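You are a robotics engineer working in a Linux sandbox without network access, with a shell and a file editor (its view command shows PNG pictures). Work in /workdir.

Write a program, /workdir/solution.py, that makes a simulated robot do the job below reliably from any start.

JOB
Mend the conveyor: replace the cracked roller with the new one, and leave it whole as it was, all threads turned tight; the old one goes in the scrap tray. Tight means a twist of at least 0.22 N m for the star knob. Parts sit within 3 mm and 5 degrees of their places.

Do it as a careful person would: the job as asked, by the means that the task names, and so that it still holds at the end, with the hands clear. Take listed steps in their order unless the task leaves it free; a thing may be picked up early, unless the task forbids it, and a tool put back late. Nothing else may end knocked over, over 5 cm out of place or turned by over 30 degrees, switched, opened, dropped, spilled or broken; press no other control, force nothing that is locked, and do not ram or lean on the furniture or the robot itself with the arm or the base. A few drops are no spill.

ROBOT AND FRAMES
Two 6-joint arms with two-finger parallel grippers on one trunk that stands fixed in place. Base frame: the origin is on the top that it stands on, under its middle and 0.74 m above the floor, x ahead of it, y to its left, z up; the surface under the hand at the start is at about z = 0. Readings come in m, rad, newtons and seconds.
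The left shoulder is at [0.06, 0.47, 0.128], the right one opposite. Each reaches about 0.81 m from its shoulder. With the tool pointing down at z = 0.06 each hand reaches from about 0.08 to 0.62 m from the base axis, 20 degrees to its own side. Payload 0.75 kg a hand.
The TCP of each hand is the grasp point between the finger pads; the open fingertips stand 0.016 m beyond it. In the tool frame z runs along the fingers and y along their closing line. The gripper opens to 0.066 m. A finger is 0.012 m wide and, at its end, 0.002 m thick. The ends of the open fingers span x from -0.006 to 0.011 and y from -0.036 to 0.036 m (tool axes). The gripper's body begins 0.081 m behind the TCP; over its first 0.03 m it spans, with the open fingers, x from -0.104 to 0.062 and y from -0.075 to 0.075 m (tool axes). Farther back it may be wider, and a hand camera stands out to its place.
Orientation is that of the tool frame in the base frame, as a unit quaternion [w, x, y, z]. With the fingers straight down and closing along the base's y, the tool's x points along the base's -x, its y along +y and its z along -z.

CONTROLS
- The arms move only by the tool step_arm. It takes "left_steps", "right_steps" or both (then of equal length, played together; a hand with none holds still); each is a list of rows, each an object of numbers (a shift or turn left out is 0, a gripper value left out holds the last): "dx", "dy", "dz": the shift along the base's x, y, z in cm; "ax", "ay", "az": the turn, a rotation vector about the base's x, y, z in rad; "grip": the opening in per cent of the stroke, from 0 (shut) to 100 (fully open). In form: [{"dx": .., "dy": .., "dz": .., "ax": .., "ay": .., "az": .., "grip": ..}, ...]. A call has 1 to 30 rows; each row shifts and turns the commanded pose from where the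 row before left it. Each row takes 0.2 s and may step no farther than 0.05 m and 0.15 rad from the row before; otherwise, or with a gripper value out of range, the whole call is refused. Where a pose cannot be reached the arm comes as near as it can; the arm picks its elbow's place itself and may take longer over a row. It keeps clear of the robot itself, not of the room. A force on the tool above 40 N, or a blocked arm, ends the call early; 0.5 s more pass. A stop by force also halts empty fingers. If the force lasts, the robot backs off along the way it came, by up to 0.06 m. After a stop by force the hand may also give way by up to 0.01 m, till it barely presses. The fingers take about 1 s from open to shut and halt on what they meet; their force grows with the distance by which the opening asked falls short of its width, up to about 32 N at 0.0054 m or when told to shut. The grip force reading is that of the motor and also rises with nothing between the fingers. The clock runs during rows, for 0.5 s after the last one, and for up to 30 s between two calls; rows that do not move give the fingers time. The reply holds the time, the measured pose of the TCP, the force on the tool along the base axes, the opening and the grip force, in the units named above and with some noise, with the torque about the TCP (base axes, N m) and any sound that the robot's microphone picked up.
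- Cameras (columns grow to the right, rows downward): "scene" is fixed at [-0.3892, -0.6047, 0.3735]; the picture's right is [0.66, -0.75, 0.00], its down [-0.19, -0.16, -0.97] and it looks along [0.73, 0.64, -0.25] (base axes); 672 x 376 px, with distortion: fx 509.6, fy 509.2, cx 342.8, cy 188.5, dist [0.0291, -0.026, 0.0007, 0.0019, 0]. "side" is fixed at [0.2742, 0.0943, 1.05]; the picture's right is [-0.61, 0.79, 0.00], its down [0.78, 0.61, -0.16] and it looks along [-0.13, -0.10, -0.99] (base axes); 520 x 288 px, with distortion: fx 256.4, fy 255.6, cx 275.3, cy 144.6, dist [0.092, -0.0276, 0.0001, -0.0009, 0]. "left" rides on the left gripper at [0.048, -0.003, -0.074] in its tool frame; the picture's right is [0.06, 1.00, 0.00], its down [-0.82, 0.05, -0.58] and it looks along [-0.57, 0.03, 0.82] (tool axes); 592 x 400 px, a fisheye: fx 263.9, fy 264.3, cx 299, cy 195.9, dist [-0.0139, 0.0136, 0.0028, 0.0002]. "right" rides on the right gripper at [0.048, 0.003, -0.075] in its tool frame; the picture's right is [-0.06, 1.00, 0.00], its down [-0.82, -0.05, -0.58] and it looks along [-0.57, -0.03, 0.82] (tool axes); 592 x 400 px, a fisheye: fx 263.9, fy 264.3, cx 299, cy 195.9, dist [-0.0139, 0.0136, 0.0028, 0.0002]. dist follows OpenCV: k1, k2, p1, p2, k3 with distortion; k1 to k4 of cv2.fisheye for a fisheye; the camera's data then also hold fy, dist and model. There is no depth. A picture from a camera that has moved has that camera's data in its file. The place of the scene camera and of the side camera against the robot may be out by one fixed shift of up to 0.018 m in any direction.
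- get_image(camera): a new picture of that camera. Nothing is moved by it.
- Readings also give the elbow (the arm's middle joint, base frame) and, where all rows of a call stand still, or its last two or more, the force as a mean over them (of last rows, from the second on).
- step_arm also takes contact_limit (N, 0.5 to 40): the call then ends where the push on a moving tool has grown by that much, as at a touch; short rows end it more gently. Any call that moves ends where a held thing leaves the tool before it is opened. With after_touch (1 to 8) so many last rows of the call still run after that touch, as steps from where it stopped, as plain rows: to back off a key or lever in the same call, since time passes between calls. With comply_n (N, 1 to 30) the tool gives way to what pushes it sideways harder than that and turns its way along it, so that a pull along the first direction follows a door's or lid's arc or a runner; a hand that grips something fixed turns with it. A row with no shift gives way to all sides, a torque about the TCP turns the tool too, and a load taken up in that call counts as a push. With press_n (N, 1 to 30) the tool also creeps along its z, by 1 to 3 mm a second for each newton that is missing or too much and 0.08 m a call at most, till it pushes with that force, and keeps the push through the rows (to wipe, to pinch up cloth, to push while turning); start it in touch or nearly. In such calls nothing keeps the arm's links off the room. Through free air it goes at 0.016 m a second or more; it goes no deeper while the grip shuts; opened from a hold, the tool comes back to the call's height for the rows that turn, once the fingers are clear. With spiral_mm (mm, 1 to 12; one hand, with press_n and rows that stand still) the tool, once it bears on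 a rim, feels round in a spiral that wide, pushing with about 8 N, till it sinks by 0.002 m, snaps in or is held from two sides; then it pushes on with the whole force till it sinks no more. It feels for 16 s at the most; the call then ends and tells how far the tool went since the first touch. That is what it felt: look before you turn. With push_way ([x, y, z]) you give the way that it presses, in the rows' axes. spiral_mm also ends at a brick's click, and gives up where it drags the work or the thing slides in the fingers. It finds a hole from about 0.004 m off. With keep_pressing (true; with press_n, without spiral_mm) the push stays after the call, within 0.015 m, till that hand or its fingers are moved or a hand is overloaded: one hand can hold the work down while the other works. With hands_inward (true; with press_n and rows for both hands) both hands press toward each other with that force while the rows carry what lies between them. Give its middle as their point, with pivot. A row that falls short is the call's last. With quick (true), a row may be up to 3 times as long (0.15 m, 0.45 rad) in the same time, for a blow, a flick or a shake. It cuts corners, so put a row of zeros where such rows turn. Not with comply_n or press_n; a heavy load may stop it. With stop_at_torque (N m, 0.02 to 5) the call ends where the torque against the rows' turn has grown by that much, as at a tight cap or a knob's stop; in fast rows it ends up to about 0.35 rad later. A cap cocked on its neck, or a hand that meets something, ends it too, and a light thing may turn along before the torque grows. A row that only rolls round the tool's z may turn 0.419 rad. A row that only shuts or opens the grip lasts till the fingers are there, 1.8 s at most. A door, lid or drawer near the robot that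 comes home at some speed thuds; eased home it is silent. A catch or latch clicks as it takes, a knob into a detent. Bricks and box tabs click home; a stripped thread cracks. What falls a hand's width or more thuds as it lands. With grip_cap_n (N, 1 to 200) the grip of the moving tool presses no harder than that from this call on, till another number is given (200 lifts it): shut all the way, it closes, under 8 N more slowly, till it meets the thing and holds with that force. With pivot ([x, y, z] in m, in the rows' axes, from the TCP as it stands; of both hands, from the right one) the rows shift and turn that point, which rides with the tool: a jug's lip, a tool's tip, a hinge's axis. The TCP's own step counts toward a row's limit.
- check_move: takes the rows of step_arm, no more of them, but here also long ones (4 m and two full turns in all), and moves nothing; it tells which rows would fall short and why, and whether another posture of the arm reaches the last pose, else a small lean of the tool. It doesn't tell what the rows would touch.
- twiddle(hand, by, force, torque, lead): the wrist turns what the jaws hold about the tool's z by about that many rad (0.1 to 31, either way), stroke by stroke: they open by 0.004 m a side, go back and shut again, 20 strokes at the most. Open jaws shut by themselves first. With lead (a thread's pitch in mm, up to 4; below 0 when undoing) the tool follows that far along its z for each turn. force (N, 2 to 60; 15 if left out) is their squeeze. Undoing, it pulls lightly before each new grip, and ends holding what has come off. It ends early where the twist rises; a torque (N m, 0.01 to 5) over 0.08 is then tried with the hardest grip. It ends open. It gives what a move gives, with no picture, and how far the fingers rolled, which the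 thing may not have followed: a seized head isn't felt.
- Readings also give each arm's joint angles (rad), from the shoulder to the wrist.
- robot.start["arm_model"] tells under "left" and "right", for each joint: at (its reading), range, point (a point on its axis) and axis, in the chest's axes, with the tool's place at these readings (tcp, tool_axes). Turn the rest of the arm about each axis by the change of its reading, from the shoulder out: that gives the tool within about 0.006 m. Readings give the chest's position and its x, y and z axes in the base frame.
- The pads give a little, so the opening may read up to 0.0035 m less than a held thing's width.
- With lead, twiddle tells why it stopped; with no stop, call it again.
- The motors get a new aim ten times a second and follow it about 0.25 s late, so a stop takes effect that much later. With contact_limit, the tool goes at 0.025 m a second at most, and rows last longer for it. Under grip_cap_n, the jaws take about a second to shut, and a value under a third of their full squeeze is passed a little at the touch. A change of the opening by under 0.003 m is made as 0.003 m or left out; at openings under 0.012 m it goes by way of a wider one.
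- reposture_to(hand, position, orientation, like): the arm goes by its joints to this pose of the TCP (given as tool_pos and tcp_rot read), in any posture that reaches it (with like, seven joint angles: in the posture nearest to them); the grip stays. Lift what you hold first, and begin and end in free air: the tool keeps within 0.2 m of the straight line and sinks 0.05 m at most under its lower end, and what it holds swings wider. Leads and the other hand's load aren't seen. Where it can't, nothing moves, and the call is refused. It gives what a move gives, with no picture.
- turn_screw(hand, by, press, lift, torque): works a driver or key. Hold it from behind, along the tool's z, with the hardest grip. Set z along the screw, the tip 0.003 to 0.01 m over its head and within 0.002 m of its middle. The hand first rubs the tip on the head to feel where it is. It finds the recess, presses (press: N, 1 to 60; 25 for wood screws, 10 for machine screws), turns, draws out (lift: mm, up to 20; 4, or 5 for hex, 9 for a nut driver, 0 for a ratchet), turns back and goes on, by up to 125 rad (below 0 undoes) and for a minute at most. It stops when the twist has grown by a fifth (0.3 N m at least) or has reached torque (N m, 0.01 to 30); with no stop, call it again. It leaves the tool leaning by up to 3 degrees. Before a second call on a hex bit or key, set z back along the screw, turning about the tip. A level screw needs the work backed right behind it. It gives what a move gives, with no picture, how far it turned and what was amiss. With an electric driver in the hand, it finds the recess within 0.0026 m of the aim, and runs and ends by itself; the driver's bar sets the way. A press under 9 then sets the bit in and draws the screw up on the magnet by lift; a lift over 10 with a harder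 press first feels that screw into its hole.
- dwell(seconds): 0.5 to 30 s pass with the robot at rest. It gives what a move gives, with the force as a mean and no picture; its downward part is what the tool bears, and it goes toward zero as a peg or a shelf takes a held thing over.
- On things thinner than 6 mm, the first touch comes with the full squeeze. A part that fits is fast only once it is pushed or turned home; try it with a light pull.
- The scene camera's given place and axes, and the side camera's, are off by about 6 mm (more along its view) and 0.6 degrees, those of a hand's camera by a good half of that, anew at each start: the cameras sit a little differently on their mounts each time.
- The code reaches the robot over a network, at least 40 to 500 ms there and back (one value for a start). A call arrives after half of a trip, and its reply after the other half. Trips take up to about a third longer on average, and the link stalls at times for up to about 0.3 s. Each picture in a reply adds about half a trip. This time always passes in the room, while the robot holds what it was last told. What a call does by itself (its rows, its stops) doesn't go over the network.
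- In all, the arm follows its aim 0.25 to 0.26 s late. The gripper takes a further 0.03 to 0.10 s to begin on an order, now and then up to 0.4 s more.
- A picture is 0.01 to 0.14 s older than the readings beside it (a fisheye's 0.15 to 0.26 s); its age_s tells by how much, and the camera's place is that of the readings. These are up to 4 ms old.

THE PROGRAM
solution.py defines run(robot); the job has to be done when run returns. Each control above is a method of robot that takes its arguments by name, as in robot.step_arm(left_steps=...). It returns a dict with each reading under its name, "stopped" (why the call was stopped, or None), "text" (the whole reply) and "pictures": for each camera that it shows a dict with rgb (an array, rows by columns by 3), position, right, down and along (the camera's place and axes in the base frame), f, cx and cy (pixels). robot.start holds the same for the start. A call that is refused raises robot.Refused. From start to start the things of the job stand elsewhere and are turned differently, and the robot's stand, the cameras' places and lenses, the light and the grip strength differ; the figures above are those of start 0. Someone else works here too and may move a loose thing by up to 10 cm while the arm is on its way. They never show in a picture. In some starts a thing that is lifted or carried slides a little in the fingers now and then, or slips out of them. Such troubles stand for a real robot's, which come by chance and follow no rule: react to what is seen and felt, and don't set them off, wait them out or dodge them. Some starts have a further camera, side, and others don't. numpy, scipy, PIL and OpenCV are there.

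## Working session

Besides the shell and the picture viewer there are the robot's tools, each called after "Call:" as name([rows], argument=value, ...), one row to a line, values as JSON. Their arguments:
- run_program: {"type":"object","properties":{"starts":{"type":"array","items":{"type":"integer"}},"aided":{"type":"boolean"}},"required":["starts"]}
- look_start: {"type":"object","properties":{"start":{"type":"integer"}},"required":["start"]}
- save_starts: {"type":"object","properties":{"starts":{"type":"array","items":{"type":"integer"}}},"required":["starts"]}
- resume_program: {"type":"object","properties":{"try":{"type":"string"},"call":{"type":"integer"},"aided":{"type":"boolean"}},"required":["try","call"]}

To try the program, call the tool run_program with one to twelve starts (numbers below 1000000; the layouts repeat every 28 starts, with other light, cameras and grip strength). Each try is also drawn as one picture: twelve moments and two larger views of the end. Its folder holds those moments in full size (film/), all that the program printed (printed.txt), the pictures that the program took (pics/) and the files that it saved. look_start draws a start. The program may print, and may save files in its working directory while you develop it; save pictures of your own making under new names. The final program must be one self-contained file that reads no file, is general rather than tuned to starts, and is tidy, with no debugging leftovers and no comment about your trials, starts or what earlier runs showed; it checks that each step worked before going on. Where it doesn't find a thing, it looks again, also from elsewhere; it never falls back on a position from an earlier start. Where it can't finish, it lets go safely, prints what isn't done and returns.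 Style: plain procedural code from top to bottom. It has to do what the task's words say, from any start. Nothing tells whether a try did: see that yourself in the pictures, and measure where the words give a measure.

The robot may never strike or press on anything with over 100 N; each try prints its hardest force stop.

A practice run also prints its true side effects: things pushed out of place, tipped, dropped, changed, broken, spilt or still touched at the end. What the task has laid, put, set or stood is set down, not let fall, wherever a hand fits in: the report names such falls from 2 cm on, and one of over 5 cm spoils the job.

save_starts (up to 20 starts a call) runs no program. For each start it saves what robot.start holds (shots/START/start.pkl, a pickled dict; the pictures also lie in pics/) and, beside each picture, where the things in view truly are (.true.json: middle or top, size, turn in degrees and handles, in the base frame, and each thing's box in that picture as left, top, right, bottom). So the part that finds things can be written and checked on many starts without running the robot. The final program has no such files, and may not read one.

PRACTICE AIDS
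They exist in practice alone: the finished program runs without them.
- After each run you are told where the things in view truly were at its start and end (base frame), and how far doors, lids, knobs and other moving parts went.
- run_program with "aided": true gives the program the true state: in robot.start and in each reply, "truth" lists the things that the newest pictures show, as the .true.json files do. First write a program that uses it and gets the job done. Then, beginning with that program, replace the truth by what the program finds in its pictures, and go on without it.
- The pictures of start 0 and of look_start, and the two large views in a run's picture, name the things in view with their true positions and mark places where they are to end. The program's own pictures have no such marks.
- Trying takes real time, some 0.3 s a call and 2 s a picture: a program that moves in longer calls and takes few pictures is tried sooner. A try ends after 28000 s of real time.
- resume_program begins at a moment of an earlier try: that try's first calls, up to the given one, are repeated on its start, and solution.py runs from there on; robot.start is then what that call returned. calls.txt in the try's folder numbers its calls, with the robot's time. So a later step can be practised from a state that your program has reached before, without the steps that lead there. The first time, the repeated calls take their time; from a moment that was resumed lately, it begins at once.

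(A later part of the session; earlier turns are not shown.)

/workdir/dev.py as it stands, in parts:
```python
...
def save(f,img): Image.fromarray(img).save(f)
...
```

View /tmp/sheet_222.png

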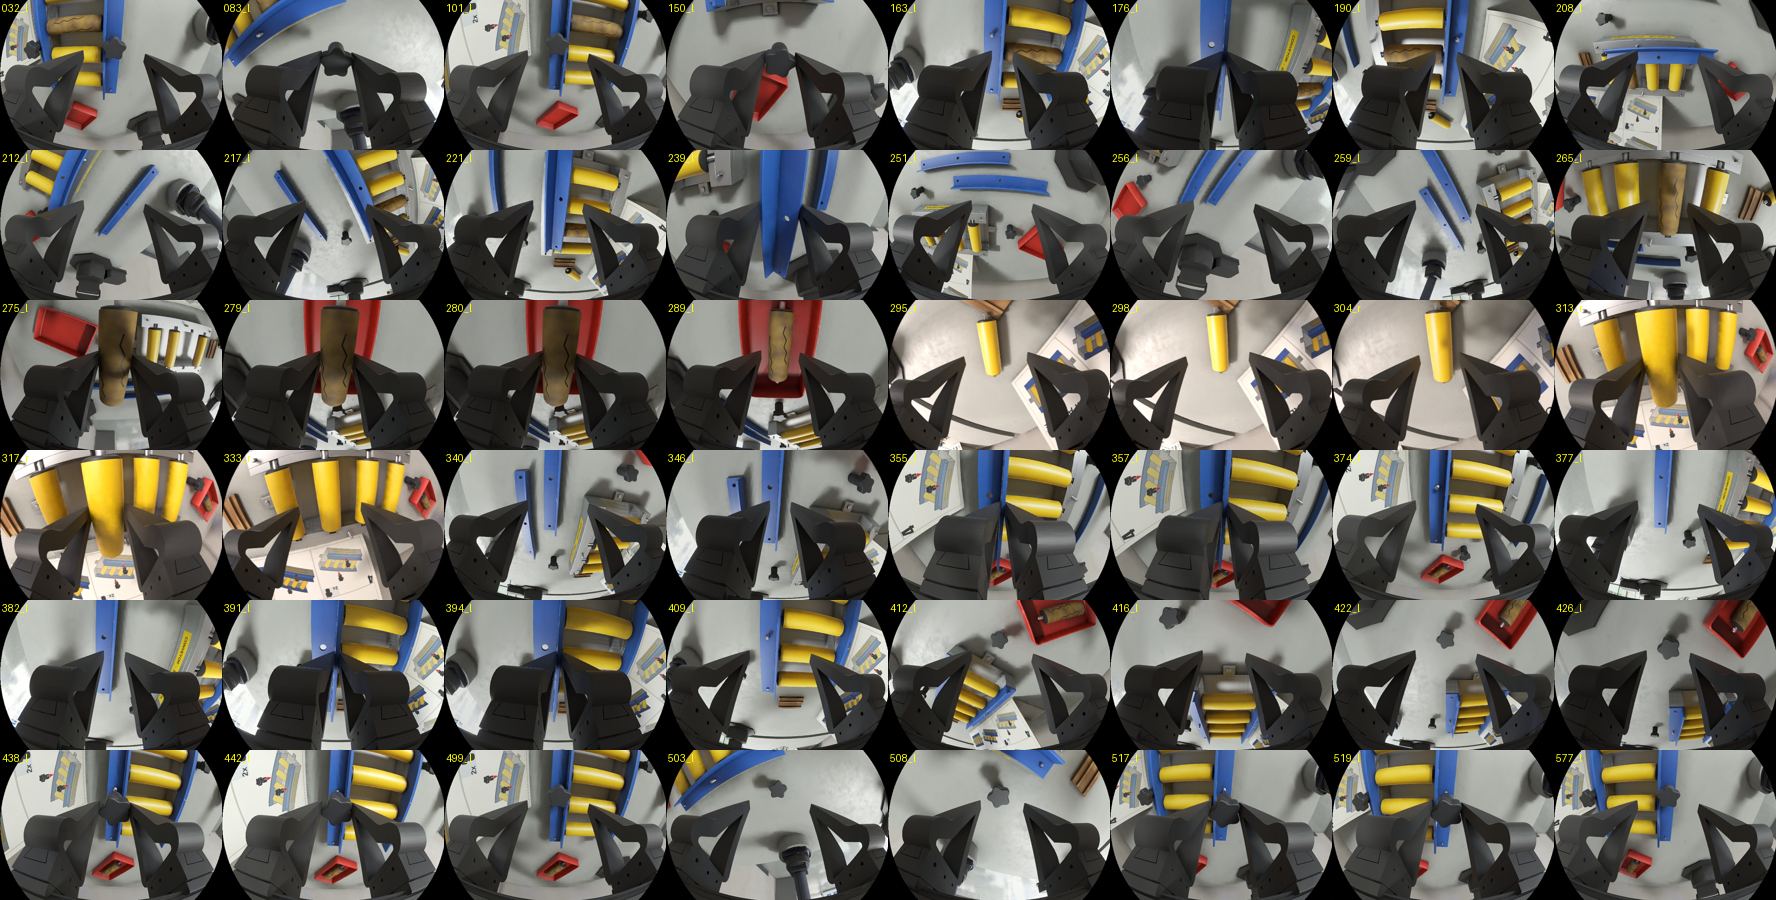

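View /tmp/sheet_219.png

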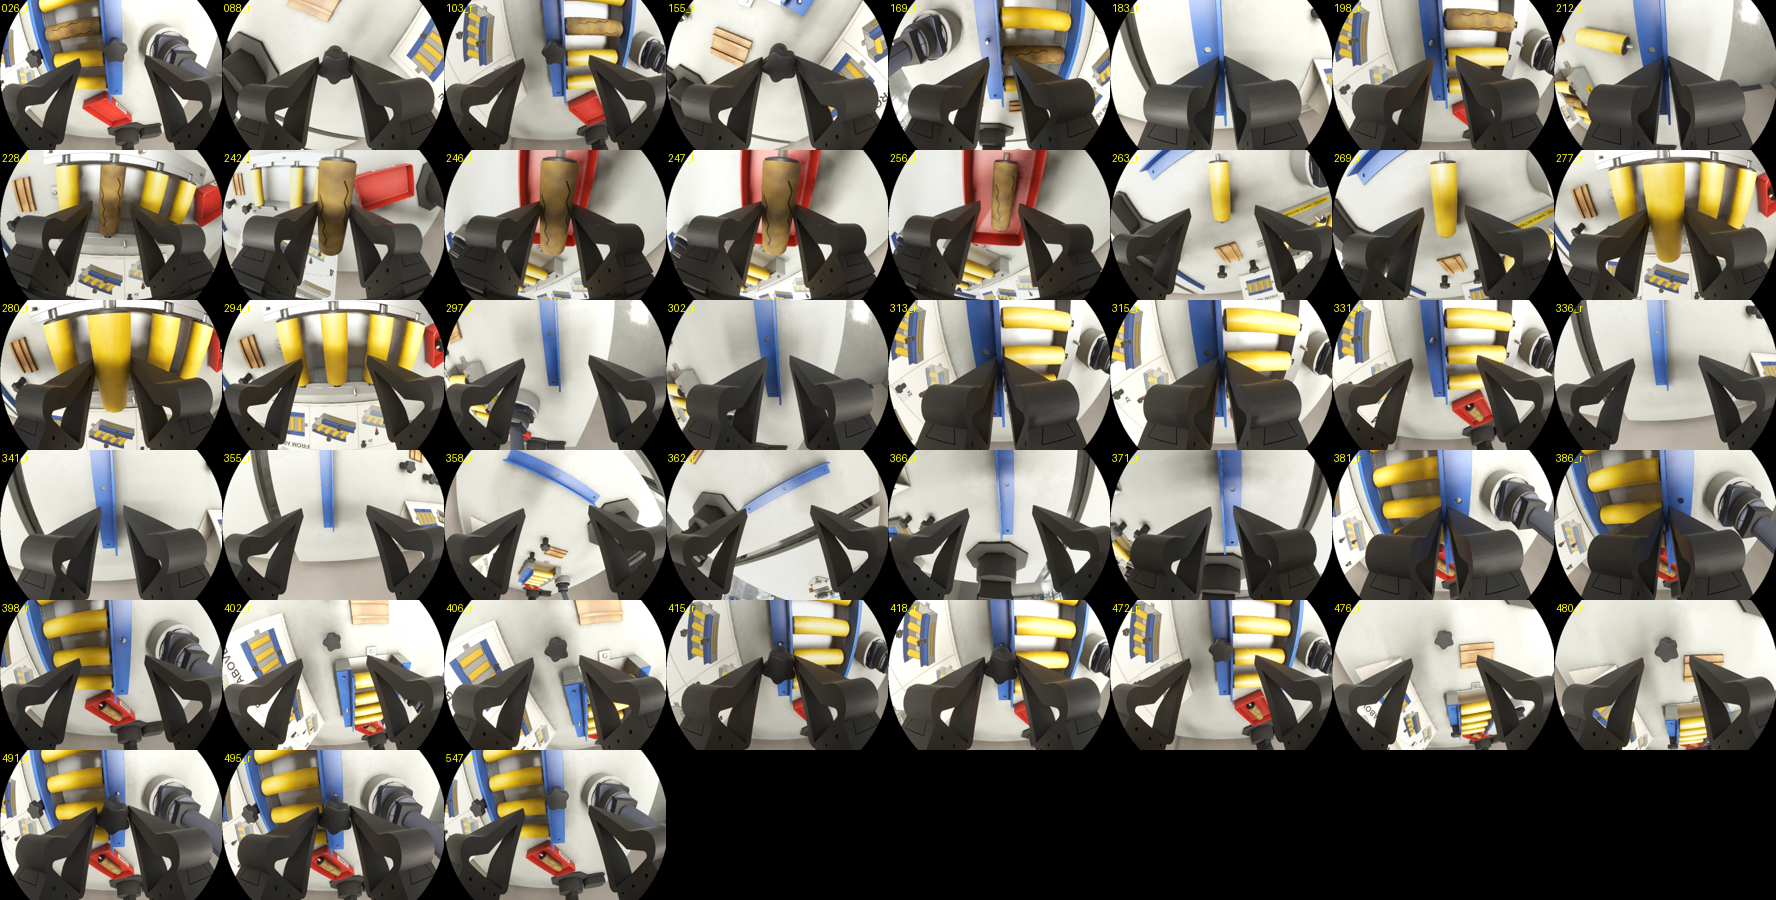

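View /tmp/sheet_226.png

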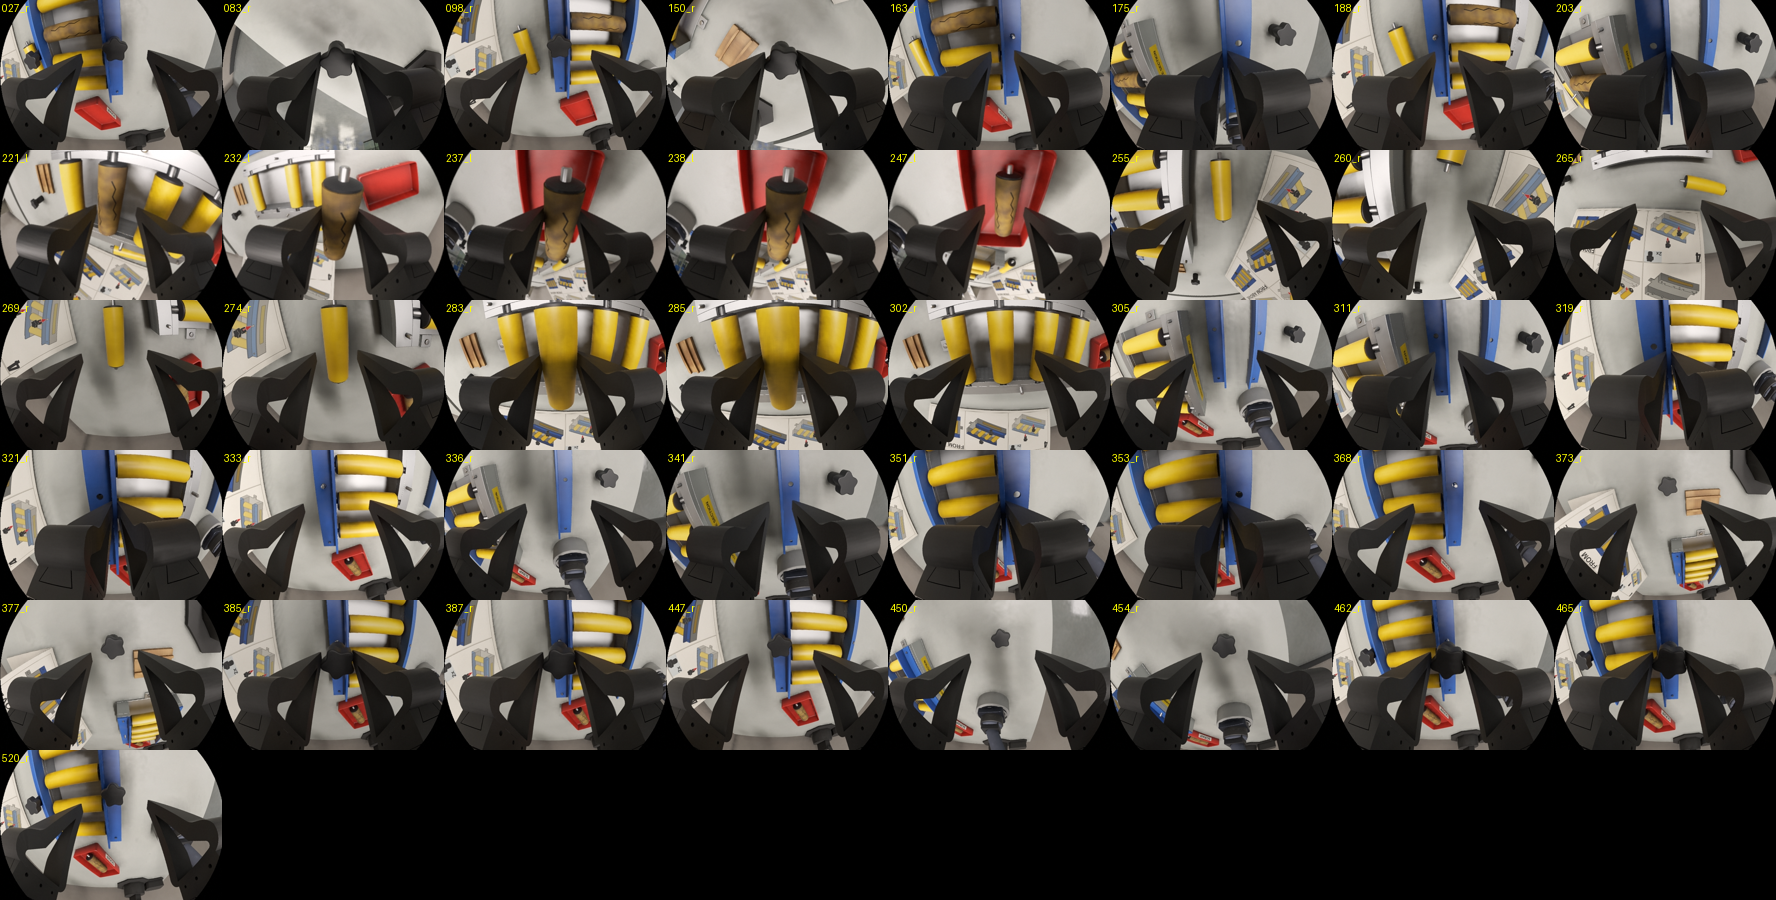

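View /tmp/sheet_225.png

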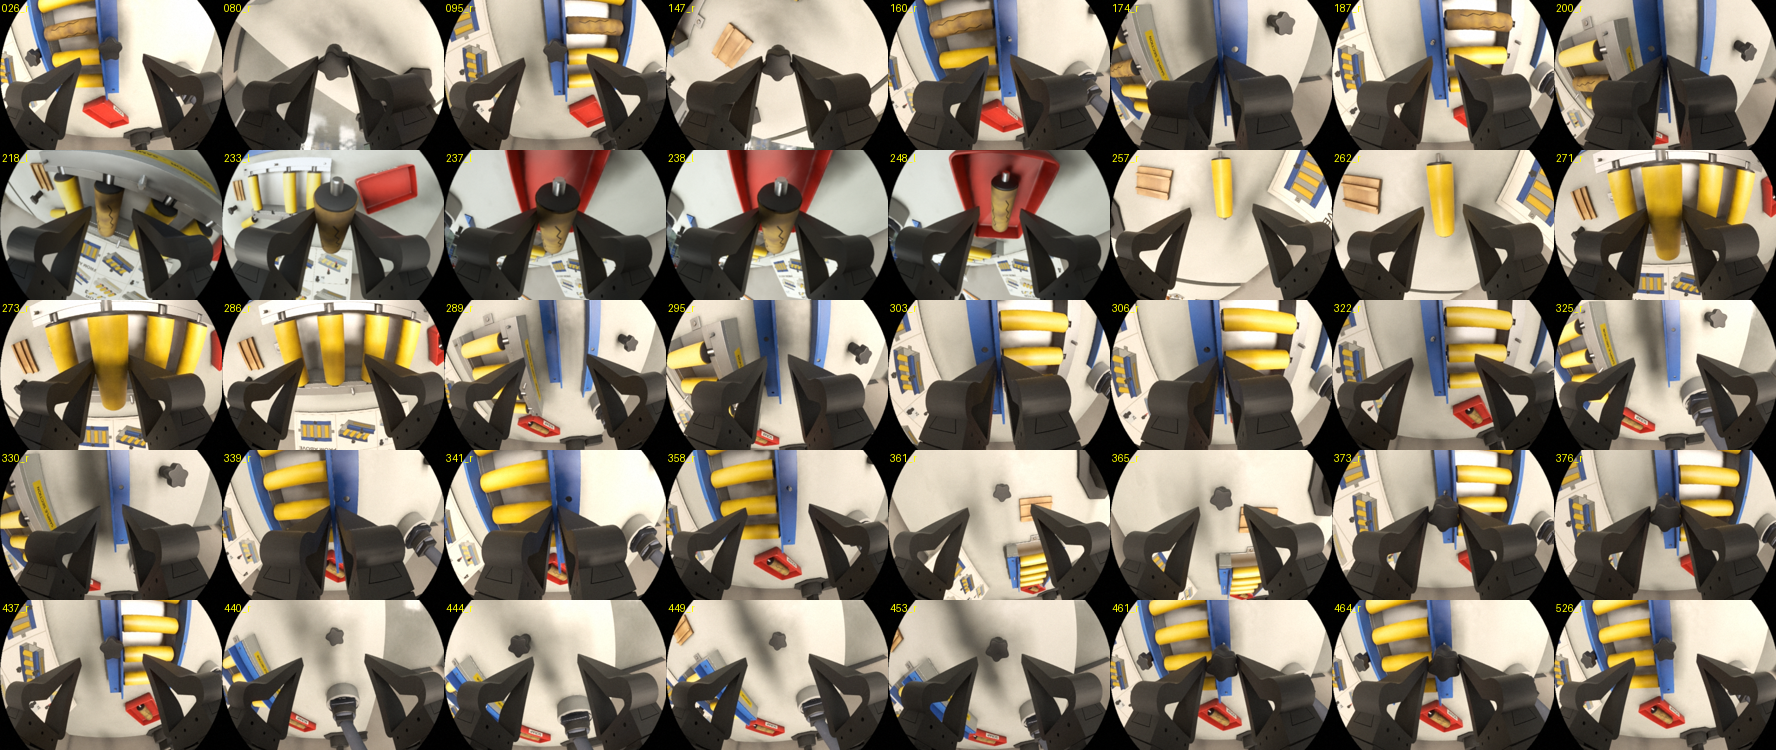

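View /tmp/sheet_220.png

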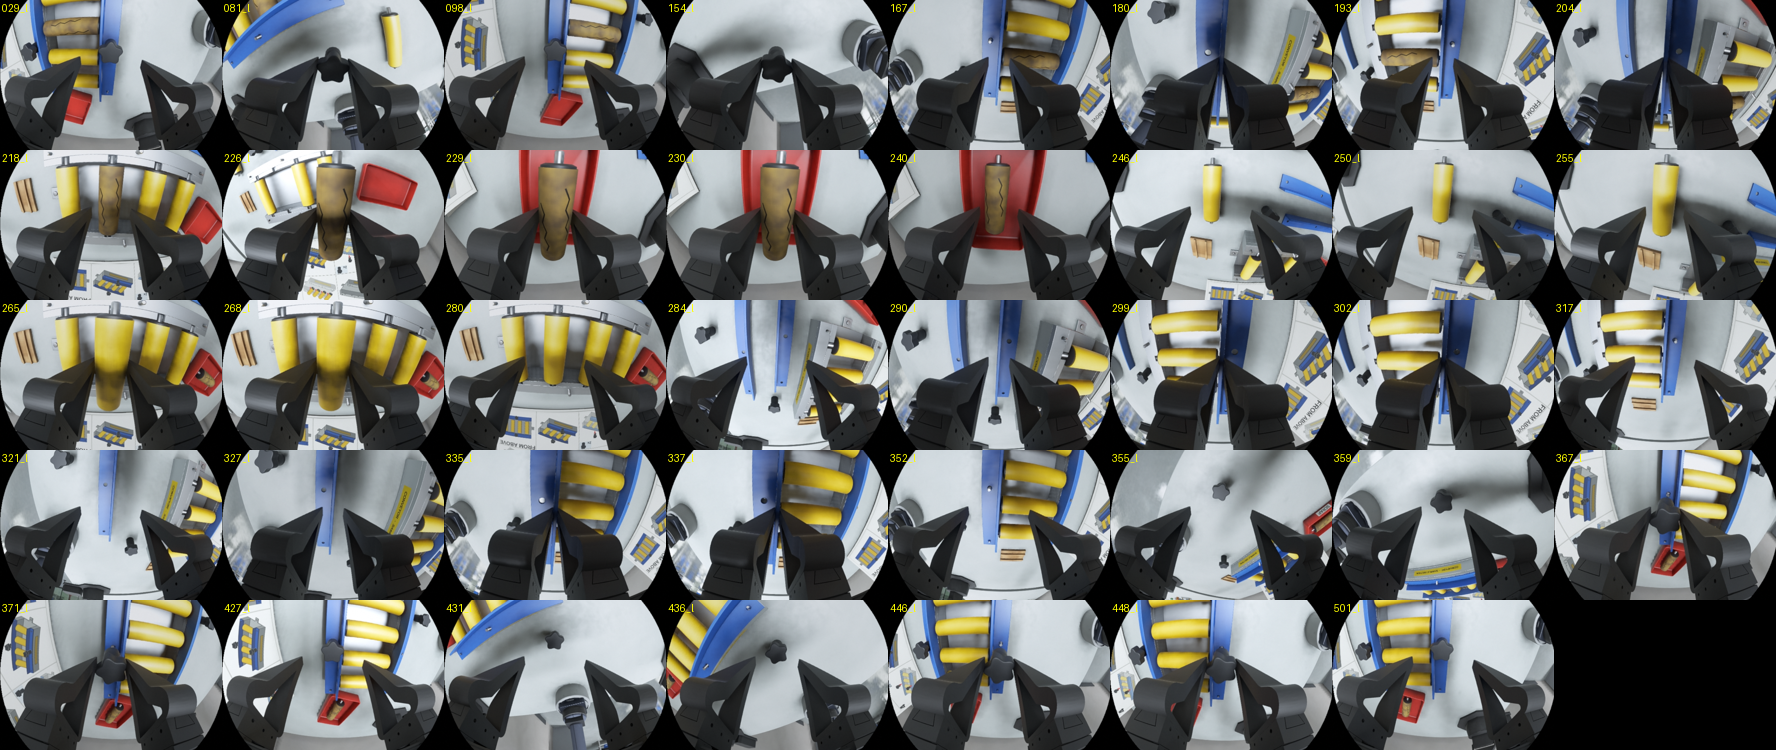

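```bash
cd /workdir; cmp solution.py old/solution_final_b.py && echo same; python3 - <<'E'
import ast,re,collections
s=open('solution.py').read();t=ast.parse(s)
names=collections.Counter(re.findall(r'[A-Za-z_]\w*',s))
top=[]
for n in t.body:
    if isinstance(n,(ast.FunctionDef,ast.ClassDef)): top.append(n.name)
    elif isinstance(n,ast.Assign): top+=[x.id for tg in n.targets for x in ast.walk(tg) if isinstance(x,ast.Name)]
    elif isinstance(n,(ast.Import,ast.ImportFrom)): top+=[(a.asname or a.name) for a in n.names]
print('unused',[x for x in top if names[x]<2])
E
grep -n -i "truth\|trial\|start [0-9]\|debug\|DEV\b\|pickle\|imwrite\|\.save\|print(" solution.py; sed -n 1,40p solution.py
```

```text
same
unused ['run']
824:def footprint(thing):
1525:        offsets = np.unique(np.round(put(start, footprint(thing))[:, :2] / CELL).astype(int), axis=0)
1817:        print('The conveyor is mended.')
1819:        print(f'Given up: {trouble}. Not done:',
1826:        print(f'The hand could not be cleared: {trouble}.')
"""Mend the conveyor: knobs and guides off, the rollers swapped, guides and knobs on again.

Things are modelled as boxes and rods. They are found by their colour in the hand cameras and then
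measured by fitting the model's outline. Fitting the conveyor also tells where the hand truly is.
Lengths are in m, angles in rad; poses are 4 x 4 matrices.
"""
from contextlib import suppress
from types import SimpleNamespace

import cv2
import numpy as np
from scipy.spatial.transform import Rotation

cv2.setNumThreads(1)


# ---------------------------------------------------------------- poses and solids

def turn(v):
    return cv2.Rodrigues(np.array(v, float))[0]


def turn_of(R):
    return Rotation.from_matrix(R).as_rotvec()


def frame(p=(0, 0, 0), R=np.eye(3)):
    T = np.eye(4)
    T[:3, :3], T[:3, 3] = R, p
    return T


def level(p, yaw=0.):
    return frame(p, turn([0, 0, yaw]))


def down(p, yaw=0.):
    """A tool pose with the fingers straight down."""
    return level(p, yaw) @ np.diag([-1., 1, -1, 1])
```

Call:
run_program(starts=[228,229,230,231,232,233,234,235,236,237,238,239], aided=false)

```text
start 228: the program ran to its end; ended at 1045 s after 525 calls; force stops 0; side effects: none; picture: runs/053_start228/film.png
truly, at the start (base frame, m): yellow roller middle [0.18, 0.07, 0.046], turned -90.0 degrees; yellow roller middle [0.18, 0.01, 0.046], turned -90.0 degrees; new roller middle [0.055, -0.194, 0.016], turned 137.0 degrees; yellow roller middle [0.18, -0.11, 0.046], turned -90.0 degrees; side guide middle [0.25, -0.02, 0.063], turned -90.0 degrees; side guide middle [0.11, -0.02, 0.063], turned 90.0 degrees; star knob middle [0.252, -0.021, 0.075], turned -90.0 degrees; star knob middle [0.108, -0.021, 0.075], turned -90.0 degrees; cracked roller middle [0.18, -0.05, 0.046], turned -90.0 degrees; scrap top [0.246, 0.254, 0.004], turned -97.0 degrees; leaflet middle [0.467, -0.084, 0.133], turned -93.0 degrees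; scrap tray middle [0.246, 0.254, 0.018], turned -97.0 degrees
truly, at the end (base frame, m): yellow roller middle [0.18, 0.07, 0.046], turned -90.0 degrees; yellow roller middle [0.18, 0.01, 0.046], turned -90.0 degrees; new roller middle [0.18, -0.05, 0.045], turned 90.0 degrees; yellow roller middle [0.18, -0.11, 0.046], turned -90.0 degrees; side guide middle [0.25, -0.02, 0.063], turned -90.0 degrees; side guide middle [0.11, -0.02, 0.063], turned 90.0 degrees; star knob middle [0.252, -0.021, 0.075], turned -87.0 degrees; star knob middle [0.109, -0.02, 0.075], turned -15.0 degrees; cracked roller middle [0.244, 0.254, 0.02], turned 172.0 degrees; scrap top [0.246, 0.253, 0.004], turned -97.0 degrees; scrap tray middle [0.246, 0.253, 0.018], turned -97.0 degrees; leaflet middle [0.467, -0.084, 0.133], turned -93.0 degrees
The conveyor is mended.

start 229: the program ran to its end; ended at 953 s after 469 calls; force stops 0; side effects: none; picture: runs/053_start229/film.png
truly, at the start (base frame, m): yellow roller middle [0.18, -0.03, 0.046], turned -90.0 degrees; yellow roller middle [0.18, -0.09, 0.046], turned -90.0 degrees; new roller middle [0.201, -0.29, 0.016], turned -90.0 degrees; yellow roller middle [0.18, -0.21, 0.046], turned -90.0 degrees; side guide middle [0.25, -0.12, 0.063], turned -90.0 degrees; side guide middle [0.11, -0.12, 0.063], turned 90.0 degrees; star knob middle [0.252, -0.121, 0.075], turned -90.0 degrees; star knob middle [0.108, -0.121, 0.075], turned -90.0 degrees; cracked roller middle [0.18, -0.15, 0.046], turned -90.0 degrees; scrap top [0.242, 0.165, 0.004], turned -100.0 degrees; leaflet middle [0.43, -0.23, 0.133], turned -91.0 degrees; scrap tray middle [0.242, 0.165, 0.018], turned -100.0 degrees
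truly, at the end (base frame, m): yellow roller middle [0.18, -0.03, 0.046], turned -90.0 degrees; yellow roller middle [0.18, -0.09, 0.046], turned -90.0 degrees; new roller middle [0.18, -0.15, 0.045], turned -90.0 degrees; yellow roller middle [0.18, -0.21, 0.046], turned -90.0 degrees; side guide middle [0.25, -0.12, 0.063], turned -90.0 degrees; side guide middle [0.11, -0.12, 0.063], turned 90.0 degrees; star knob middle [0.253, -0.121, 0.075], turned -33.0 degrees; star knob middle [0.109, -0.12, 0.075], turned -16.0 degrees; cracked roller middle [0.244, 0.166, 0.02], turned 170.0 degrees; scrap top [0.242, 0.165, 0.004], turned -100.0 degrees; leaflet middle [0.43, -0.23, 0.133], turned -91.0 degrees; scrap tray middle [0.242, 0.165, 0.018], turned -100.0 degrees
The conveyor is mended.

start 230: the program ran to its end; ended at 913 s after 464 calls; force stops 0; side effects: none; picture: runs/053_start230/film.png
truly, at the start (base frame, m): yellow roller middle [0.18, 0.12, 0.046], turned -90.0 degrees; yellow roller middle [0.18, 0.06, 0.046], turned -90.0 degrees; new roller middle [0.242, -0.268, 0.016], turned 58.0 degrees; yellow roller middle [0.18, -0.06, 0.046], turned -90.0 degrees; side guide middle [0.25, 0.03, 0.063], turned -90.0 degrees; side guide middle [0.11, 0.03, 0.063], turned 90.0 degrees; star knob middle [0.252, 0.029, 0.075], turned -90.0 degrees; star knob middle [0.108, 0.029, 0.075], turned -90.0 degrees; cracked roller middle [0.18, 0.0, 0.046], turned -90.0 degrees; scrap top [0.235, 0.351, 0.004], turned -121.0 degrees; leaflet middle [0.43, -0.06, 0.133], turned -93.0 degrees; scrap tray middle [0.235, 0.351, 0.018], turned -121.0 degrees
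truly, at the end (base frame, m): yellow roller middle [0.18, 0.12, 0.046], turned -90.0 degrees; yellow roller middle [0.18, 0.06, 0.046], turned -90.0 degrees; new roller middle [0.18, 0.0, 0.045], turned 90.0 degrees; yellow roller middle [0.18, -0.06, 0.046], turned -90.0 degrees; side guide middle [0.25, 0.031, 0.063], turned -90.0 degrees; side guide middle [0.11, 0.03, 0.063], turned 90.0 degrees; star knob middle [0.251, 0.031, 0.075], turned 126.0 degrees; star knob middle [0.109, 0.03, 0.075], turned 20.0 degrees; cracked roller middle [0.24, 0.348, 0.02], turned -31.0 degrees; scrap top [0.236, 0.351, 0.004], turned -121.0 degrees; scrap tray middle [0.236, 0.351, 0.018], turned -121.0 degrees; leaflet middle [0.43, -0.06, 0.133], turned -93.0 degrees
The conveyor is mended.

start 231: the program ran to its end; ended at 766 s after 461 calls; force stops 0; side effects: none; picture: runs/053_start231/film.png
truly, at the start (base frame, m): yellow roller middle [0.18, 0.17, 0.046], turned -90.0 degrees; yellow roller middle [0.18, 0.11, 0.046], turned -90.0 degrees; new roller middle [0.253, -0.111, 0.016], turned 78.0 degrees; yellow roller middle [0.18, -0.01, 0.046], turned -90.0 degrees; side guide middle [0.25, 0.08, 0.063], turned -90.0 degrees; side guide middle [0.11, 0.08, 0.063], turned 90.0 degrees; star knob middle [0.252, 0.079, 0.075], turned -90.0 degrees; star knob middle [0.108, 0.079, 0.075], turned -90.0 degrees; cracked roller middle [0.18, 0.05, 0.046], turned -90.0 degrees; scrap top [0.267, 0.385, 0.004], turned -113.0 degrees; scrap tray middle [0.267, 0.385, 0.018], turned -113.0 degrees; leaflet middle [0.46, -0.017, 0.133], turned -94.0 degrees
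truly, at the end (base frame, m): yellow roller middle [0.18, 0.17, 0.046], turned -90.0 degrees; yellow roller middle [0.18, 0.11, 0.046], turned -90.0 degrees; new roller middle [0.18, 0.05, 0.045], turned 90.0 degrees; yellow roller middle [0.18, -0.01, 0.046], turned -90.0 degrees; side guide middle [0.25, 0.08, 0.063], turned -90.0 degrees; side guide middle [0.11, 0.08, 0.063], turned 90.0 degrees; star knob middle [0.251, 0.081, 0.075], turned 129.0 degrees; star knob middle [0.108, 0.081, 0.075], turned 91.0 degrees; cracked roller middle [0.268, 0.387, 0.02], turned -23.0 degrees; scrap top [0.267, 0.385, 0.004], turned -113.0 degrees; scrap tray middle [0.267, 0.385, 0.018], turned -113.0 degrees; leaflet middle [0.46, -0.017, 0.133], turned -94.0 degrees
The conveyor is mended.

start 232: the program ran to its end; ended at 759 s after 462 calls; force stops 0; side effects: none; picture: runs/053_start232/film.png
truly, at the start (base frame, m): yellow roller middle [0.28, 0.17, 0.046], turned -90.0 degrees; yellow roller middle [0.28, 0.11, 0.046], turned -90.0 degrees; new roller middle [0.36, -0.102, 0.016], turned -106.0 degrees; yellow roller middle [0.28, -0.01, 0.046], turned -90.0 degrees; side guide middle [0.35, 0.08, 0.063], turned -90.0 degrees; side guide middle [0.21, 0.08, 0.063], turned 90.0 degrees; star knob middle [0.352, 0.079, 0.075], turned -90.0 degrees; star knob middle [0.208, 0.079, 0.075], turned -90.0 degrees; cracked roller middle [0.28, 0.05, 0.046], turned -90.0 degrees; scrap top [0.251, 0.401, 0.004], turned -97.0 degrees; leaflet middle [0.548, 0.124, 0.133], turned -91.0 degrees; scrap tray middle [0.251, 0.401, 0.018], turned -97.0 degrees
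truly, at the end (base frame, m): yellow roller middle [0.28, 0.17, 0.046], turned -90.0 degrees; yellow roller middle [0.28, 0.11, 0.046], turned -90.0 degrees; new roller middle [0.279, 0.05, 0.045], turned -90.0 degrees; yellow roller middle [0.28, -0.01, 0.046], turned -90.0 degrees; side guide middle [0.35, 0.08, 0.063], turned -90.0 degrees; side guide middle [0.21, 0.08, 0.063], turned 90.0 degrees; star knob middle [0.351, 0.081, 0.075], turned 130.0 degrees; star knob middle [0.209, 0.08, 0.075], turned -16.0 degrees; cracked roller middle [0.258, 0.399, 0.02], turned -7.0 degrees; scrap top [0.251, 0.401, 0.004], turned -97.0 degrees; scrap tray middle [0.251, 0.401, 0.018], turned -97.0 degrees; leaflet middle [0.548, 0.124, 0.133], turned -91.0 degrees
The conveyor is mended.

start 233: the program ran to its end; ended at 1071 s after 565 calls; force stops 0; side effects: none; picture: runs/053_start233/film.png
truly, at the start (base frame, m): yellow roller middle [0.33, 0.02, 0.046], turned -90.0 degrees; yellow roller middle [0.33, -0.04, 0.046], turned -90.0 degrees; new roller middle [0.351, -0.376, 0.016], turned -135.0 degrees; yellow roller middle [0.33, -0.16, 0.046], turned -90.0 degrees; side guide middle [0.4, -0.07, 0.063], turned -90.0 degrees; side guide middle [0.26, -0.07, 0.063], turned 90.0 degrees; star knob middle [0.402, -0.071, 0.075], turned -90.0 degrees; star knob middle [0.258, -0.071, 0.075], turned -90.0 degrees; cracked roller middle [0.33, -0.1, 0.046], turned -90.0 degrees; scrap top [0.28, 0.232, 0.004], turned -86.0 degrees; scrap tray middle [0.28, 0.232, 0.018], turned -86.0 degrees; leaflet middle [0.607, -0.16, 0.133], turned -84.0 degrees
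truly, at the end (base frame, m): yellow roller middle [0.329, 0.02, 0.046], turned -90.0 degrees; yellow roller middle [0.329, -0.04, 0.046], turned -90.0 degrees; new roller middle [0.33, -0.1, 0.046], turned -90.0 degrees; yellow roller middle [0.329, -0.16, 0.045], turned -90.0 degrees; side guide middle [0.4, -0.07, 0.063], turned -90.0 degrees; side guide middle [0.26, -0.07, 0.063], turned 90.0 degrees; star knob middle [0.403, -0.07, 0.075], turned -16.0 degrees; star knob middle [0.259, -0.07, 0.075], turned -15.0 degrees; cracked roller middle [0.281, 0.231, 0.02], turned 3.0 degrees; scrap top [0.28, 0.232, 0.004], turned -86.0 degrees; scrap tray middle [0.28, 0.232, 0.018], turned -86.0 degrees; leaflet middle [0.607, -0.16, 0.133], turned -84.0 degrees
The conveyor is mended.

start 234: the program ran to its end; ended at 906 s after 472 calls; force stops 0; side effects: none; picture: runs/053_start234/film.png
truly, at the start (base frame, m): yellow roller middle [0.28, 0.02, 0.046], turned -90.0 degrees; yellow roller middle [0.28, -0.04, 0.046], turned -90.0 degrees; new roller middle [0.43, -0.138, 0.016], turned -180.0 degrees; yellow roller middle [0.28, -0.16, 0.046], turned -90.0 degrees; side guide middle [0.35, -0.07, 0.063], turned -90.0 degrees; side guide middle [0.21, -0.07, 0.063], turned 90.0 degrees; star knob middle [0.352, -0.071, 0.075], turned -90.0 degrees; star knob middle [0.208, -0.071, 0.075], turned -90.0 degrees; cracked roller middle [0.28, -0.1, 0.046], turned -90.0 degrees; scrap top [0.343, 0.256, 0.004], turned -99.0 degrees; scrap tray middle [0.343, 0.256, 0.018], turned -99.0 degrees; leaflet middle [0.59, -0.107, 0.133], turned -87.0 degrees
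truly, at the end (base frame, m): yellow roller middle [0.28, 0.02, 0.046], turned -90.0 degrees; yellow roller middle [0.28, -0.04, 0.046], turned -90.0 degrees; new roller middle [0.281, -0.1, 0.045], turned 90.0 degrees; yellow roller middle [0.28, -0.16, 0.046], turned -90.0 degrees; side guide middle [0.351, -0.07, 0.063], turned -90.0 degrees; side guide middle [0.21, -0.07, 0.063], turned 90.0 degrees; star knob middle [0.353, -0.071, 0.075], turned -30.0 degrees; star knob middle [0.209, -0.07, 0.075], turned -14.0 degrees; cracked roller middle [0.349, 0.266, 0.02], turned 171.0 degrees; scrap top [0.343, 0.256, 0.004], turned -99.0 degrees; scrap tray middle [0.343, 0.256, 0.018], turned -99.0 degrees; leaflet middle [0.59, -0.107, 0.133], turned -87.0 degrees
The conveyor is mended.

start 235: the program ran to its end; ended at 914 s after 492 calls; force stops 0; side effects: none; picture: runs/053_start235/film.png
truly, at the start (base frame, m): yellow roller middle [0.18, 0.07, 0.046], turned -90.0 degrees; yellow roller middle [0.18, 0.01, 0.046], turned -90.0 degrees; new roller middle [0.302, -0.07, 0.016], turned 179.0 degrees; yellow roller middle [0.18, -0.11, 0.046], turned -90.0 degrees; side guide middle [0.25, -0.02, 0.063], turned -90.0 degrees; side guide middle [0.11, -0.02, 0.063], turned 90.0 degrees; star knob middle [0.252, -0.021, 0.075], turned -90.0 degrees; star knob middle [0.108, -0.021, 0.075], turned -90.0 degrees; cracked roller middle [0.18, -0.05, 0.046], turned -90.0 degrees; scrap top [0.268, 0.211, 0.004], turned -117.0 degrees; leaflet middle [0.446, -0.151, 0.133], turned -93.0 degrees; scrap tray middle [0.268, 0.211, 0.018], turned -117.0 degrees
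truly, at the end (base frame, m): yellow roller middle [0.18, 0.07, 0.046], turned -90.0 degrees; yellow roller middle [0.18, 0.01, 0.046], turned -90.0 degrees; new roller middle [0.18, -0.05, 0.045], turned 90.0 degrees; yellow roller middle [0.18, -0.11, 0.046], turned -90.0 degrees; side guide middle [0.25, -0.02, 0.063], turned -90.0 degrees; side guide middle [0.11, -0.02, 0.063], turned 90.0 degrees; star knob middle [0.252, -0.021, 0.075], turned -87.0 degrees; star knob middle [0.109, -0.02, 0.075], turned -16.0 degrees; cracked roller middle [0.271, 0.207, 0.02], turned -28.0 degrees; scrap top [0.268, 0.211, 0.004], turned -117.0 degrees; leaflet middle [0.446, -0.151, 0.133], turned -93.0 degrees; scrap tray middle [0.268, 0.211, 0.018], turned -117.0 degrees
The conveyor is mended.

start 236: the program ran to its end; ended at 805 s after 511 calls; force stops 0; side effects: none; picture: runs/053_start236/film.png
truly, at the start (base frame, m): yellow roller middle [0.33, -0.03, 0.046], turned -90.0 degrees; yellow roller middle [0.33, -0.09, 0.046], turned -90.0 degrees; new roller middle [0.483, -0.194, 0.016], turned -3.0 degrees; yellow roller middle [0.33, -0.21, 0.046], turned -90.0 degrees; side guide middle [0.4, -0.12, 0.063], turned -90.0 degrees; side guide middle [0.26, -0.12, 0.063], turned 90.0 degrees; star knob middle [0.402, -0.121, 0.075], turned -90.0 degrees; star knob middle [0.258, -0.121, 0.075], turned -90.0 degrees; cracked roller middle [0.33, -0.15, 0.046], turned -90.0 degrees; scrap top [0.303, 0.165, 0.004], turned -80.0 degrees; scrap tray middle [0.303, 0.165, 0.018], turned -80.0 degrees; leaflet middle [0.632, -0.199, 0.133], turned -91.0 degrees
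truly, at the end (base frame, m): yellow roller middle [0.33, -0.03, 0.046], turned -90.0 degrees; yellow roller middle [0.331, -0.09, 0.045], turned -90.0 degrees; new roller middle [0.33, -0.15, 0.045], turned -90.0 degrees; yellow roller middle [0.33, -0.21, 0.046], turned -90.0 degrees; side guide middle [0.4, -0.12, 0.063], turned -90.0 degrees; side guide middle [0.26, -0.12, 0.063], turned 90.0 degrees; star knob middle [0.403, -0.121, 0.075], turned -34.0 degrees; star knob middle [0.257, -0.12, 0.075], turned -160.0 degrees; cracked roller middle [0.305, 0.164, 0.02], turned -170.0 degrees; scrap top [0.303, 0.165, 0.004], turned -80.0 degrees; scrap tray middle [0.303, 0.165, 0.018], turned -80.0 degrees; leaflet middle [0.632, -0.199, 0.133], turned -91.0 degrees
The conveyor is mended.

start 237: the program ran to its end; ended at 791 s after 473 calls; force stops 0; side effects: none; picture: runs/053_start237/film.png
truly, at the start (base frame, m): yellow roller middle [0.28, 0.07, 0.046], turned -90.0 degrees; yellow roller middle [0.28, 0.01, 0.046], turned -90.0 degrees; new roller middle [0.299, -0.187, 0.016], turned 75.0 degrees; yellow roller middle [0.28, -0.11, 0.046], turned -90.0 degrees; side guide middle [0.35, -0.02, 0.063], turned -90.0 degrees; side guide middle [0.21, -0.02, 0.063], turned 90.0 degrees; star knob middle [0.352, -0.021, 0.075], turned -90.0 degrees; star knob middle [0.208, -0.021, 0.075], turned -90.0 degrees; cracked roller middle [0.28, -0.05, 0.046], turned -90.0 degrees; scrap top [0.364, 0.227, 0.004], turned -95.0 degrees; scrap tray middle [0.364, 0.227, 0.018], turned -95.0 degrees; leaflet middle [0.564, 0.004, 0.133], turned -95.0 degrees
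truly, at the end (base frame, m): yellow roller middle [0.28, 0.07, 0.046], turned -90.0 degrees; yellow roller middle [0.28, 0.01, 0.046], turned -90.0 degrees; new roller middle [0.281, -0.05, 0.045], turned 90.0 degrees; yellow roller middle [0.28, -0.11, 0.046], turned -90.0 degrees; side guide middle [0.35, -0.02, 0.063], turned -90.0 degrees; side guide middle [0.21, -0.02, 0.063], turned 90.0 degrees; star knob middle [0.352, -0.021, 0.075], turned -85.0 degrees; star knob middle [0.209, -0.02, 0.075], turned -15.0 degrees; cracked roller middle [0.362, 0.229, 0.02], turned 175.0 degrees; scrap top [0.364, 0.227, 0.004], turned -95.0 degrees; scrap tray middle [0.364, 0.227, 0.018], turned -95.0 degrees
The conveyor is mended.

start 238: the program ran to its end; ended at 799 s after 490 calls; force stops 0; side effects: none; picture: runs/053_start238/film.png
truly, at the start (base frame, m): yellow roller middle [0.23, 0.12, 0.046], turned -90.0 degrees; yellow roller middle [0.23, 0.06, 0.046], turned -90.0 degrees; new roller middle [0.282, -0.156, 0.016], turned 78.0 degrees; yellow roller middle [0.23, -0.06, 0.046], turned -90.0 degrees; side guide middle [0.3, 0.03, 0.063], turned -90.0 degrees; side guide middle [0.16, 0.03, 0.063], turned 90.0 degrees; star knob middle [0.302, 0.029, 0.075], turned -90.0 degrees; star knob middle [0.158, 0.029, 0.075], turned -90.0 degrees; cracked roller middle [0.23, 0.0, 0.046], turned -90.0 degrees; scrap top [0.399, 0.3, 0.004], turned -60.0 degrees; leaflet middle [0.504, -0.056, 0.133], turned -93.0 degrees; scrap tray middle [0.399, 0.3, 0.018], turned -60.0 degrees
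truly, at the end (base frame, m): yellow roller middle [0.23, 0.12, 0.046], turned -90.0 degrees; yellow roller middle [0.23, 0.06, 0.046], turned -90.0 degrees; new roller middle [0.231, 0.0, 0.045], turned 90.0 degrees; yellow roller middle [0.23, -0.06, 0.046], turned -90.0 degrees; side guide middle [0.3, 0.03, 0.063], turned -90.0 degrees; side guide middle [0.16, 0.031, 0.063], turned 90.0 degrees; star knob middle [0.301, 0.031, 0.075], turned 127.0 degrees; star knob middle [0.157, 0.03, 0.075], turned 166.0 degrees; cracked roller middle [0.399, 0.296, 0.02], turned -151.0 degrees; scrap top [0.399, 0.3, 0.004], turned -60.0 degrees; scrap tray middle [0.399, 0.3, 0.018], turned -60.0 degrees; leaflet middle [0.504, -0.056, 0.133], turned -93.0 degrees
The conveyor is mended.

start 239: the program ran to its end; ended at 863 s after 495 calls; force stops 0; side effects: none; picture: runs/053_start239/film.png
truly, at the start (base frame, m): yellow roller middle [0.28, 0.07, 0.046], turned -90.0 degrees; yellow roller middle [0.28, 0.01, 0.046], turned -90.0 degrees; new roller middle [0.251, -0.319, 0.016], turned 75.0 degrees; yellow roller middle [0.28, -0.11, 0.046], turned -90.0 degrees; side guide middle [0.35, -0.02, 0.063], turned -90.0 degrees; side guide middle [0.21, -0.02, 0.063], turned 90.0 degrees; star knob middle [0.352, -0.021, 0.075], turned -90.0 degrees; star knob middle [0.208, -0.021, 0.075], turned -90.0 degrees; cracked roller middle [0.28, -0.05, 0.046], turned -90.0 degrees; scrap top [0.31, 0.311, 0.004], turned -56.0 degrees; scrap tray middle [0.31, 0.311, 0.018], turned -56.0 degrees; leaflet middle [0.547, -0.047, 0.133], turned -91.0 degrees
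truly, at the end (base frame, m): yellow roller middle [0.28, 0.07, 0.046], turned -90.0 degrees; yellow roller middle [0.28, 0.01, 0.046], turned -90.0 degrees; new roller middle [0.28, -0.05, 0.045], turned 90.0 degrees; yellow roller middle [0.28, -0.11, 0.046], turned -90.0 degrees; side guide middle [0.35, -0.02, 0.063], turned -90.0 degrees; side guide middle [0.21, -0.02, 0.063], turned 90.0 degrees; star knob middle [0.353, -0.02, 0.075], turned -19.0 degrees; star knob middle [0.209, -0.02, 0.075], turned -14.0 degrees; cracked roller middle [0.317, 0.309, 0.02], turned -146.0 degrees; scrap top [0.311, 0.311, 0.004], turned -56.0 degrees; scrap tray middle [0.311, 0.311, 0.018], turned -56.0 degrees; leaflet middle [0.547, -0.047, 0.133], turned -91.0 degrees
The conveyor is mended.
```

```bash
cd /workdir; cmp solution.py old/solution_final_b.py && echo same; cmp solution.py runs/053_start239/solution.py && echo "same as tested"; for s in $(seq 228 239); do echo -n "$s: "; grep -c get_image runs/053_start$s/calls.txt; done
python3 - <<'E'
import glob,json,os
from PIL import Image,ImageDraw
for s in range(228,240):
    fs=[f for f in sorted(glob.glob(f'runs/053_start{s}/pics/*.png')) if not os.path.basename(f).startswith('000')]
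    if len(fs)==44: continue
    print(s,len(fs),' '.join(f"{os.path.basename(f)[:5]}:{json.load(open(f[:-3]+'json'))['position'][2]:.2f}" for f in fs[6:]))
    fs=fs[6:]
    W,H=200,135;n=8
    sheet=Image.new('RGB',(W*n,H*((len(fs)+n-1)//n)))
    for i,f in enumerate(fs):
        im=Image.open(f).convert('RGB').resize((W,H));ImageDraw.Draw(im).text((2,2),os.path.basename(f)[:5],fill=(255,255,0));sheet.paste(im,(W*(i%n),H*(i//n)))
    sheet.save(f'/tmp/sheet_{s}.png')
E
```

```text
same
same as tested
228: 54
229: 44
230: 44
231: 46
232: 44
233: 57
234: 44
235: 44
236: 46
237: 44
238: 44
239: 44
228 54 028_r:0.23 083_r:0.17 097_r:0.22 156_r:0.17 169_r:0.19 183_r:0.24 188_r:0.20 203_r:0.16 213_r:0.24 217_r:0.25 221_r:0.23 226_r:0.20 238_r:0.16 256_l:0.17 268_l:0.27 272_l:0.17 273_l:0.17 281_l:0.15 290_r:0.18 295_r:0.14 303_r:0.18 305_r:0.15 322_r:0.17 325_r:0.19 331_r:0.15 340_r:0.19 344_r:0.18 360_r:0.20 364_r:0.19 369_r:0.14 384_r:0.24 387_r:0.24 392_r:0.23 395_r:0.18 400_r:0.14 411_r:0.19 413_r:0.18 428_r:0.19 431_r:0.21 435_r:0.17 445_r:0.22 447_r:0.20 502_r:0.22 506_r:0.20 510_r:0.17 520_r:0.22 522_r:0.21 578_r:0.22
231 46 030_l:0.22 081_l:0.17 097_l:0.22 147_l:0.17 161_l:0.20 173_l:0.16 186_l:0.20 197_l:0.16 211_l:0.17 221_l:0.27 224_l:0.16 225_l:0.16 234_l:0.15 241_r:0.17 246_r:0.14 256_r:0.16 258_r:0.15 274_r:0.17 282_l:0.19 287_l:0.15 292_l:0.19 298_l:0.15 306_l:0.20 309_l:0.18 323_l:0.21 326_l:0.19 331_l:0.15 341_l:0.19 343_l:0.18 356_l:0.20 360_l:0.21 364_l:0.17 372_l:0.21 374_l:0.20 425_l:0.22 429_l:0.21 433_l:0.16 442_l:0.21 444_l:0.20 507_l:0.22
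233 57 028_r:0.22 081_r:0.18 096_r:0.22 145_r:0.18 158_r:0.19 169_r:0.15 183_r:0.20 200_r:0.24 203_r:0.24 209_r:0.25 213_r:0.20 226_r:0.20 238_r:0.20 249_r:0.20 261_r:0.20 270_r:0.16 284_l:0.15 295_l:0.27 299_l:0.15 300_l:0.15 310_l:0.14 318_r:0.18 324_r:0.14 332_r:0.17 335_r:0.15 352_r:0.18 355_r:0.19 360_r:0.15 372_r:0.25 375_r:0.24 378_r:0.24 383_r:0.19 388_r:0.15 396_r:0.19 400_r:0.18 417_r:0.20 420_r:0.19 426_r:0.15 434_r:0.19 437_r:0.18 453_r:0.20 457_r:0.20 461_r:0.17 470_r:0.22 473_r:0.20 539_r:0.22 543_r:0.21 548_r:0.17 560_r:0.22 562_r:0.20 618_r:0.22
236 46 027_r:0.21 081_r:0.17 097_r:0.22 148_r:0.17 161_r:0.20 173_r:0.16 187_r:0.20 200_r:0.16 218_l:0.16 236_l:0.15 253_l:0.17 266_l:0.27 271_l:0.17 272_l:0.17 282_l:0.15 290_r:0.19 296_r:0.14 309_r:0.17 311_r:0.15 326_r:0.17 329_r:0.19 335_r:0.15 343_r:0.19 346_r:0.18 362_r:0.20 365_r:0.19 370_r:0.15 378_r:0.19 383_r:0.18 398_r:0.20 401_r:0.21 406_r:0.17 415_r:0.22 417_r:0.21 482_r:0.22 485_r:0.20 489_r:0.16 498_r:0.22 500_r:0.20 558_r:0.22
```

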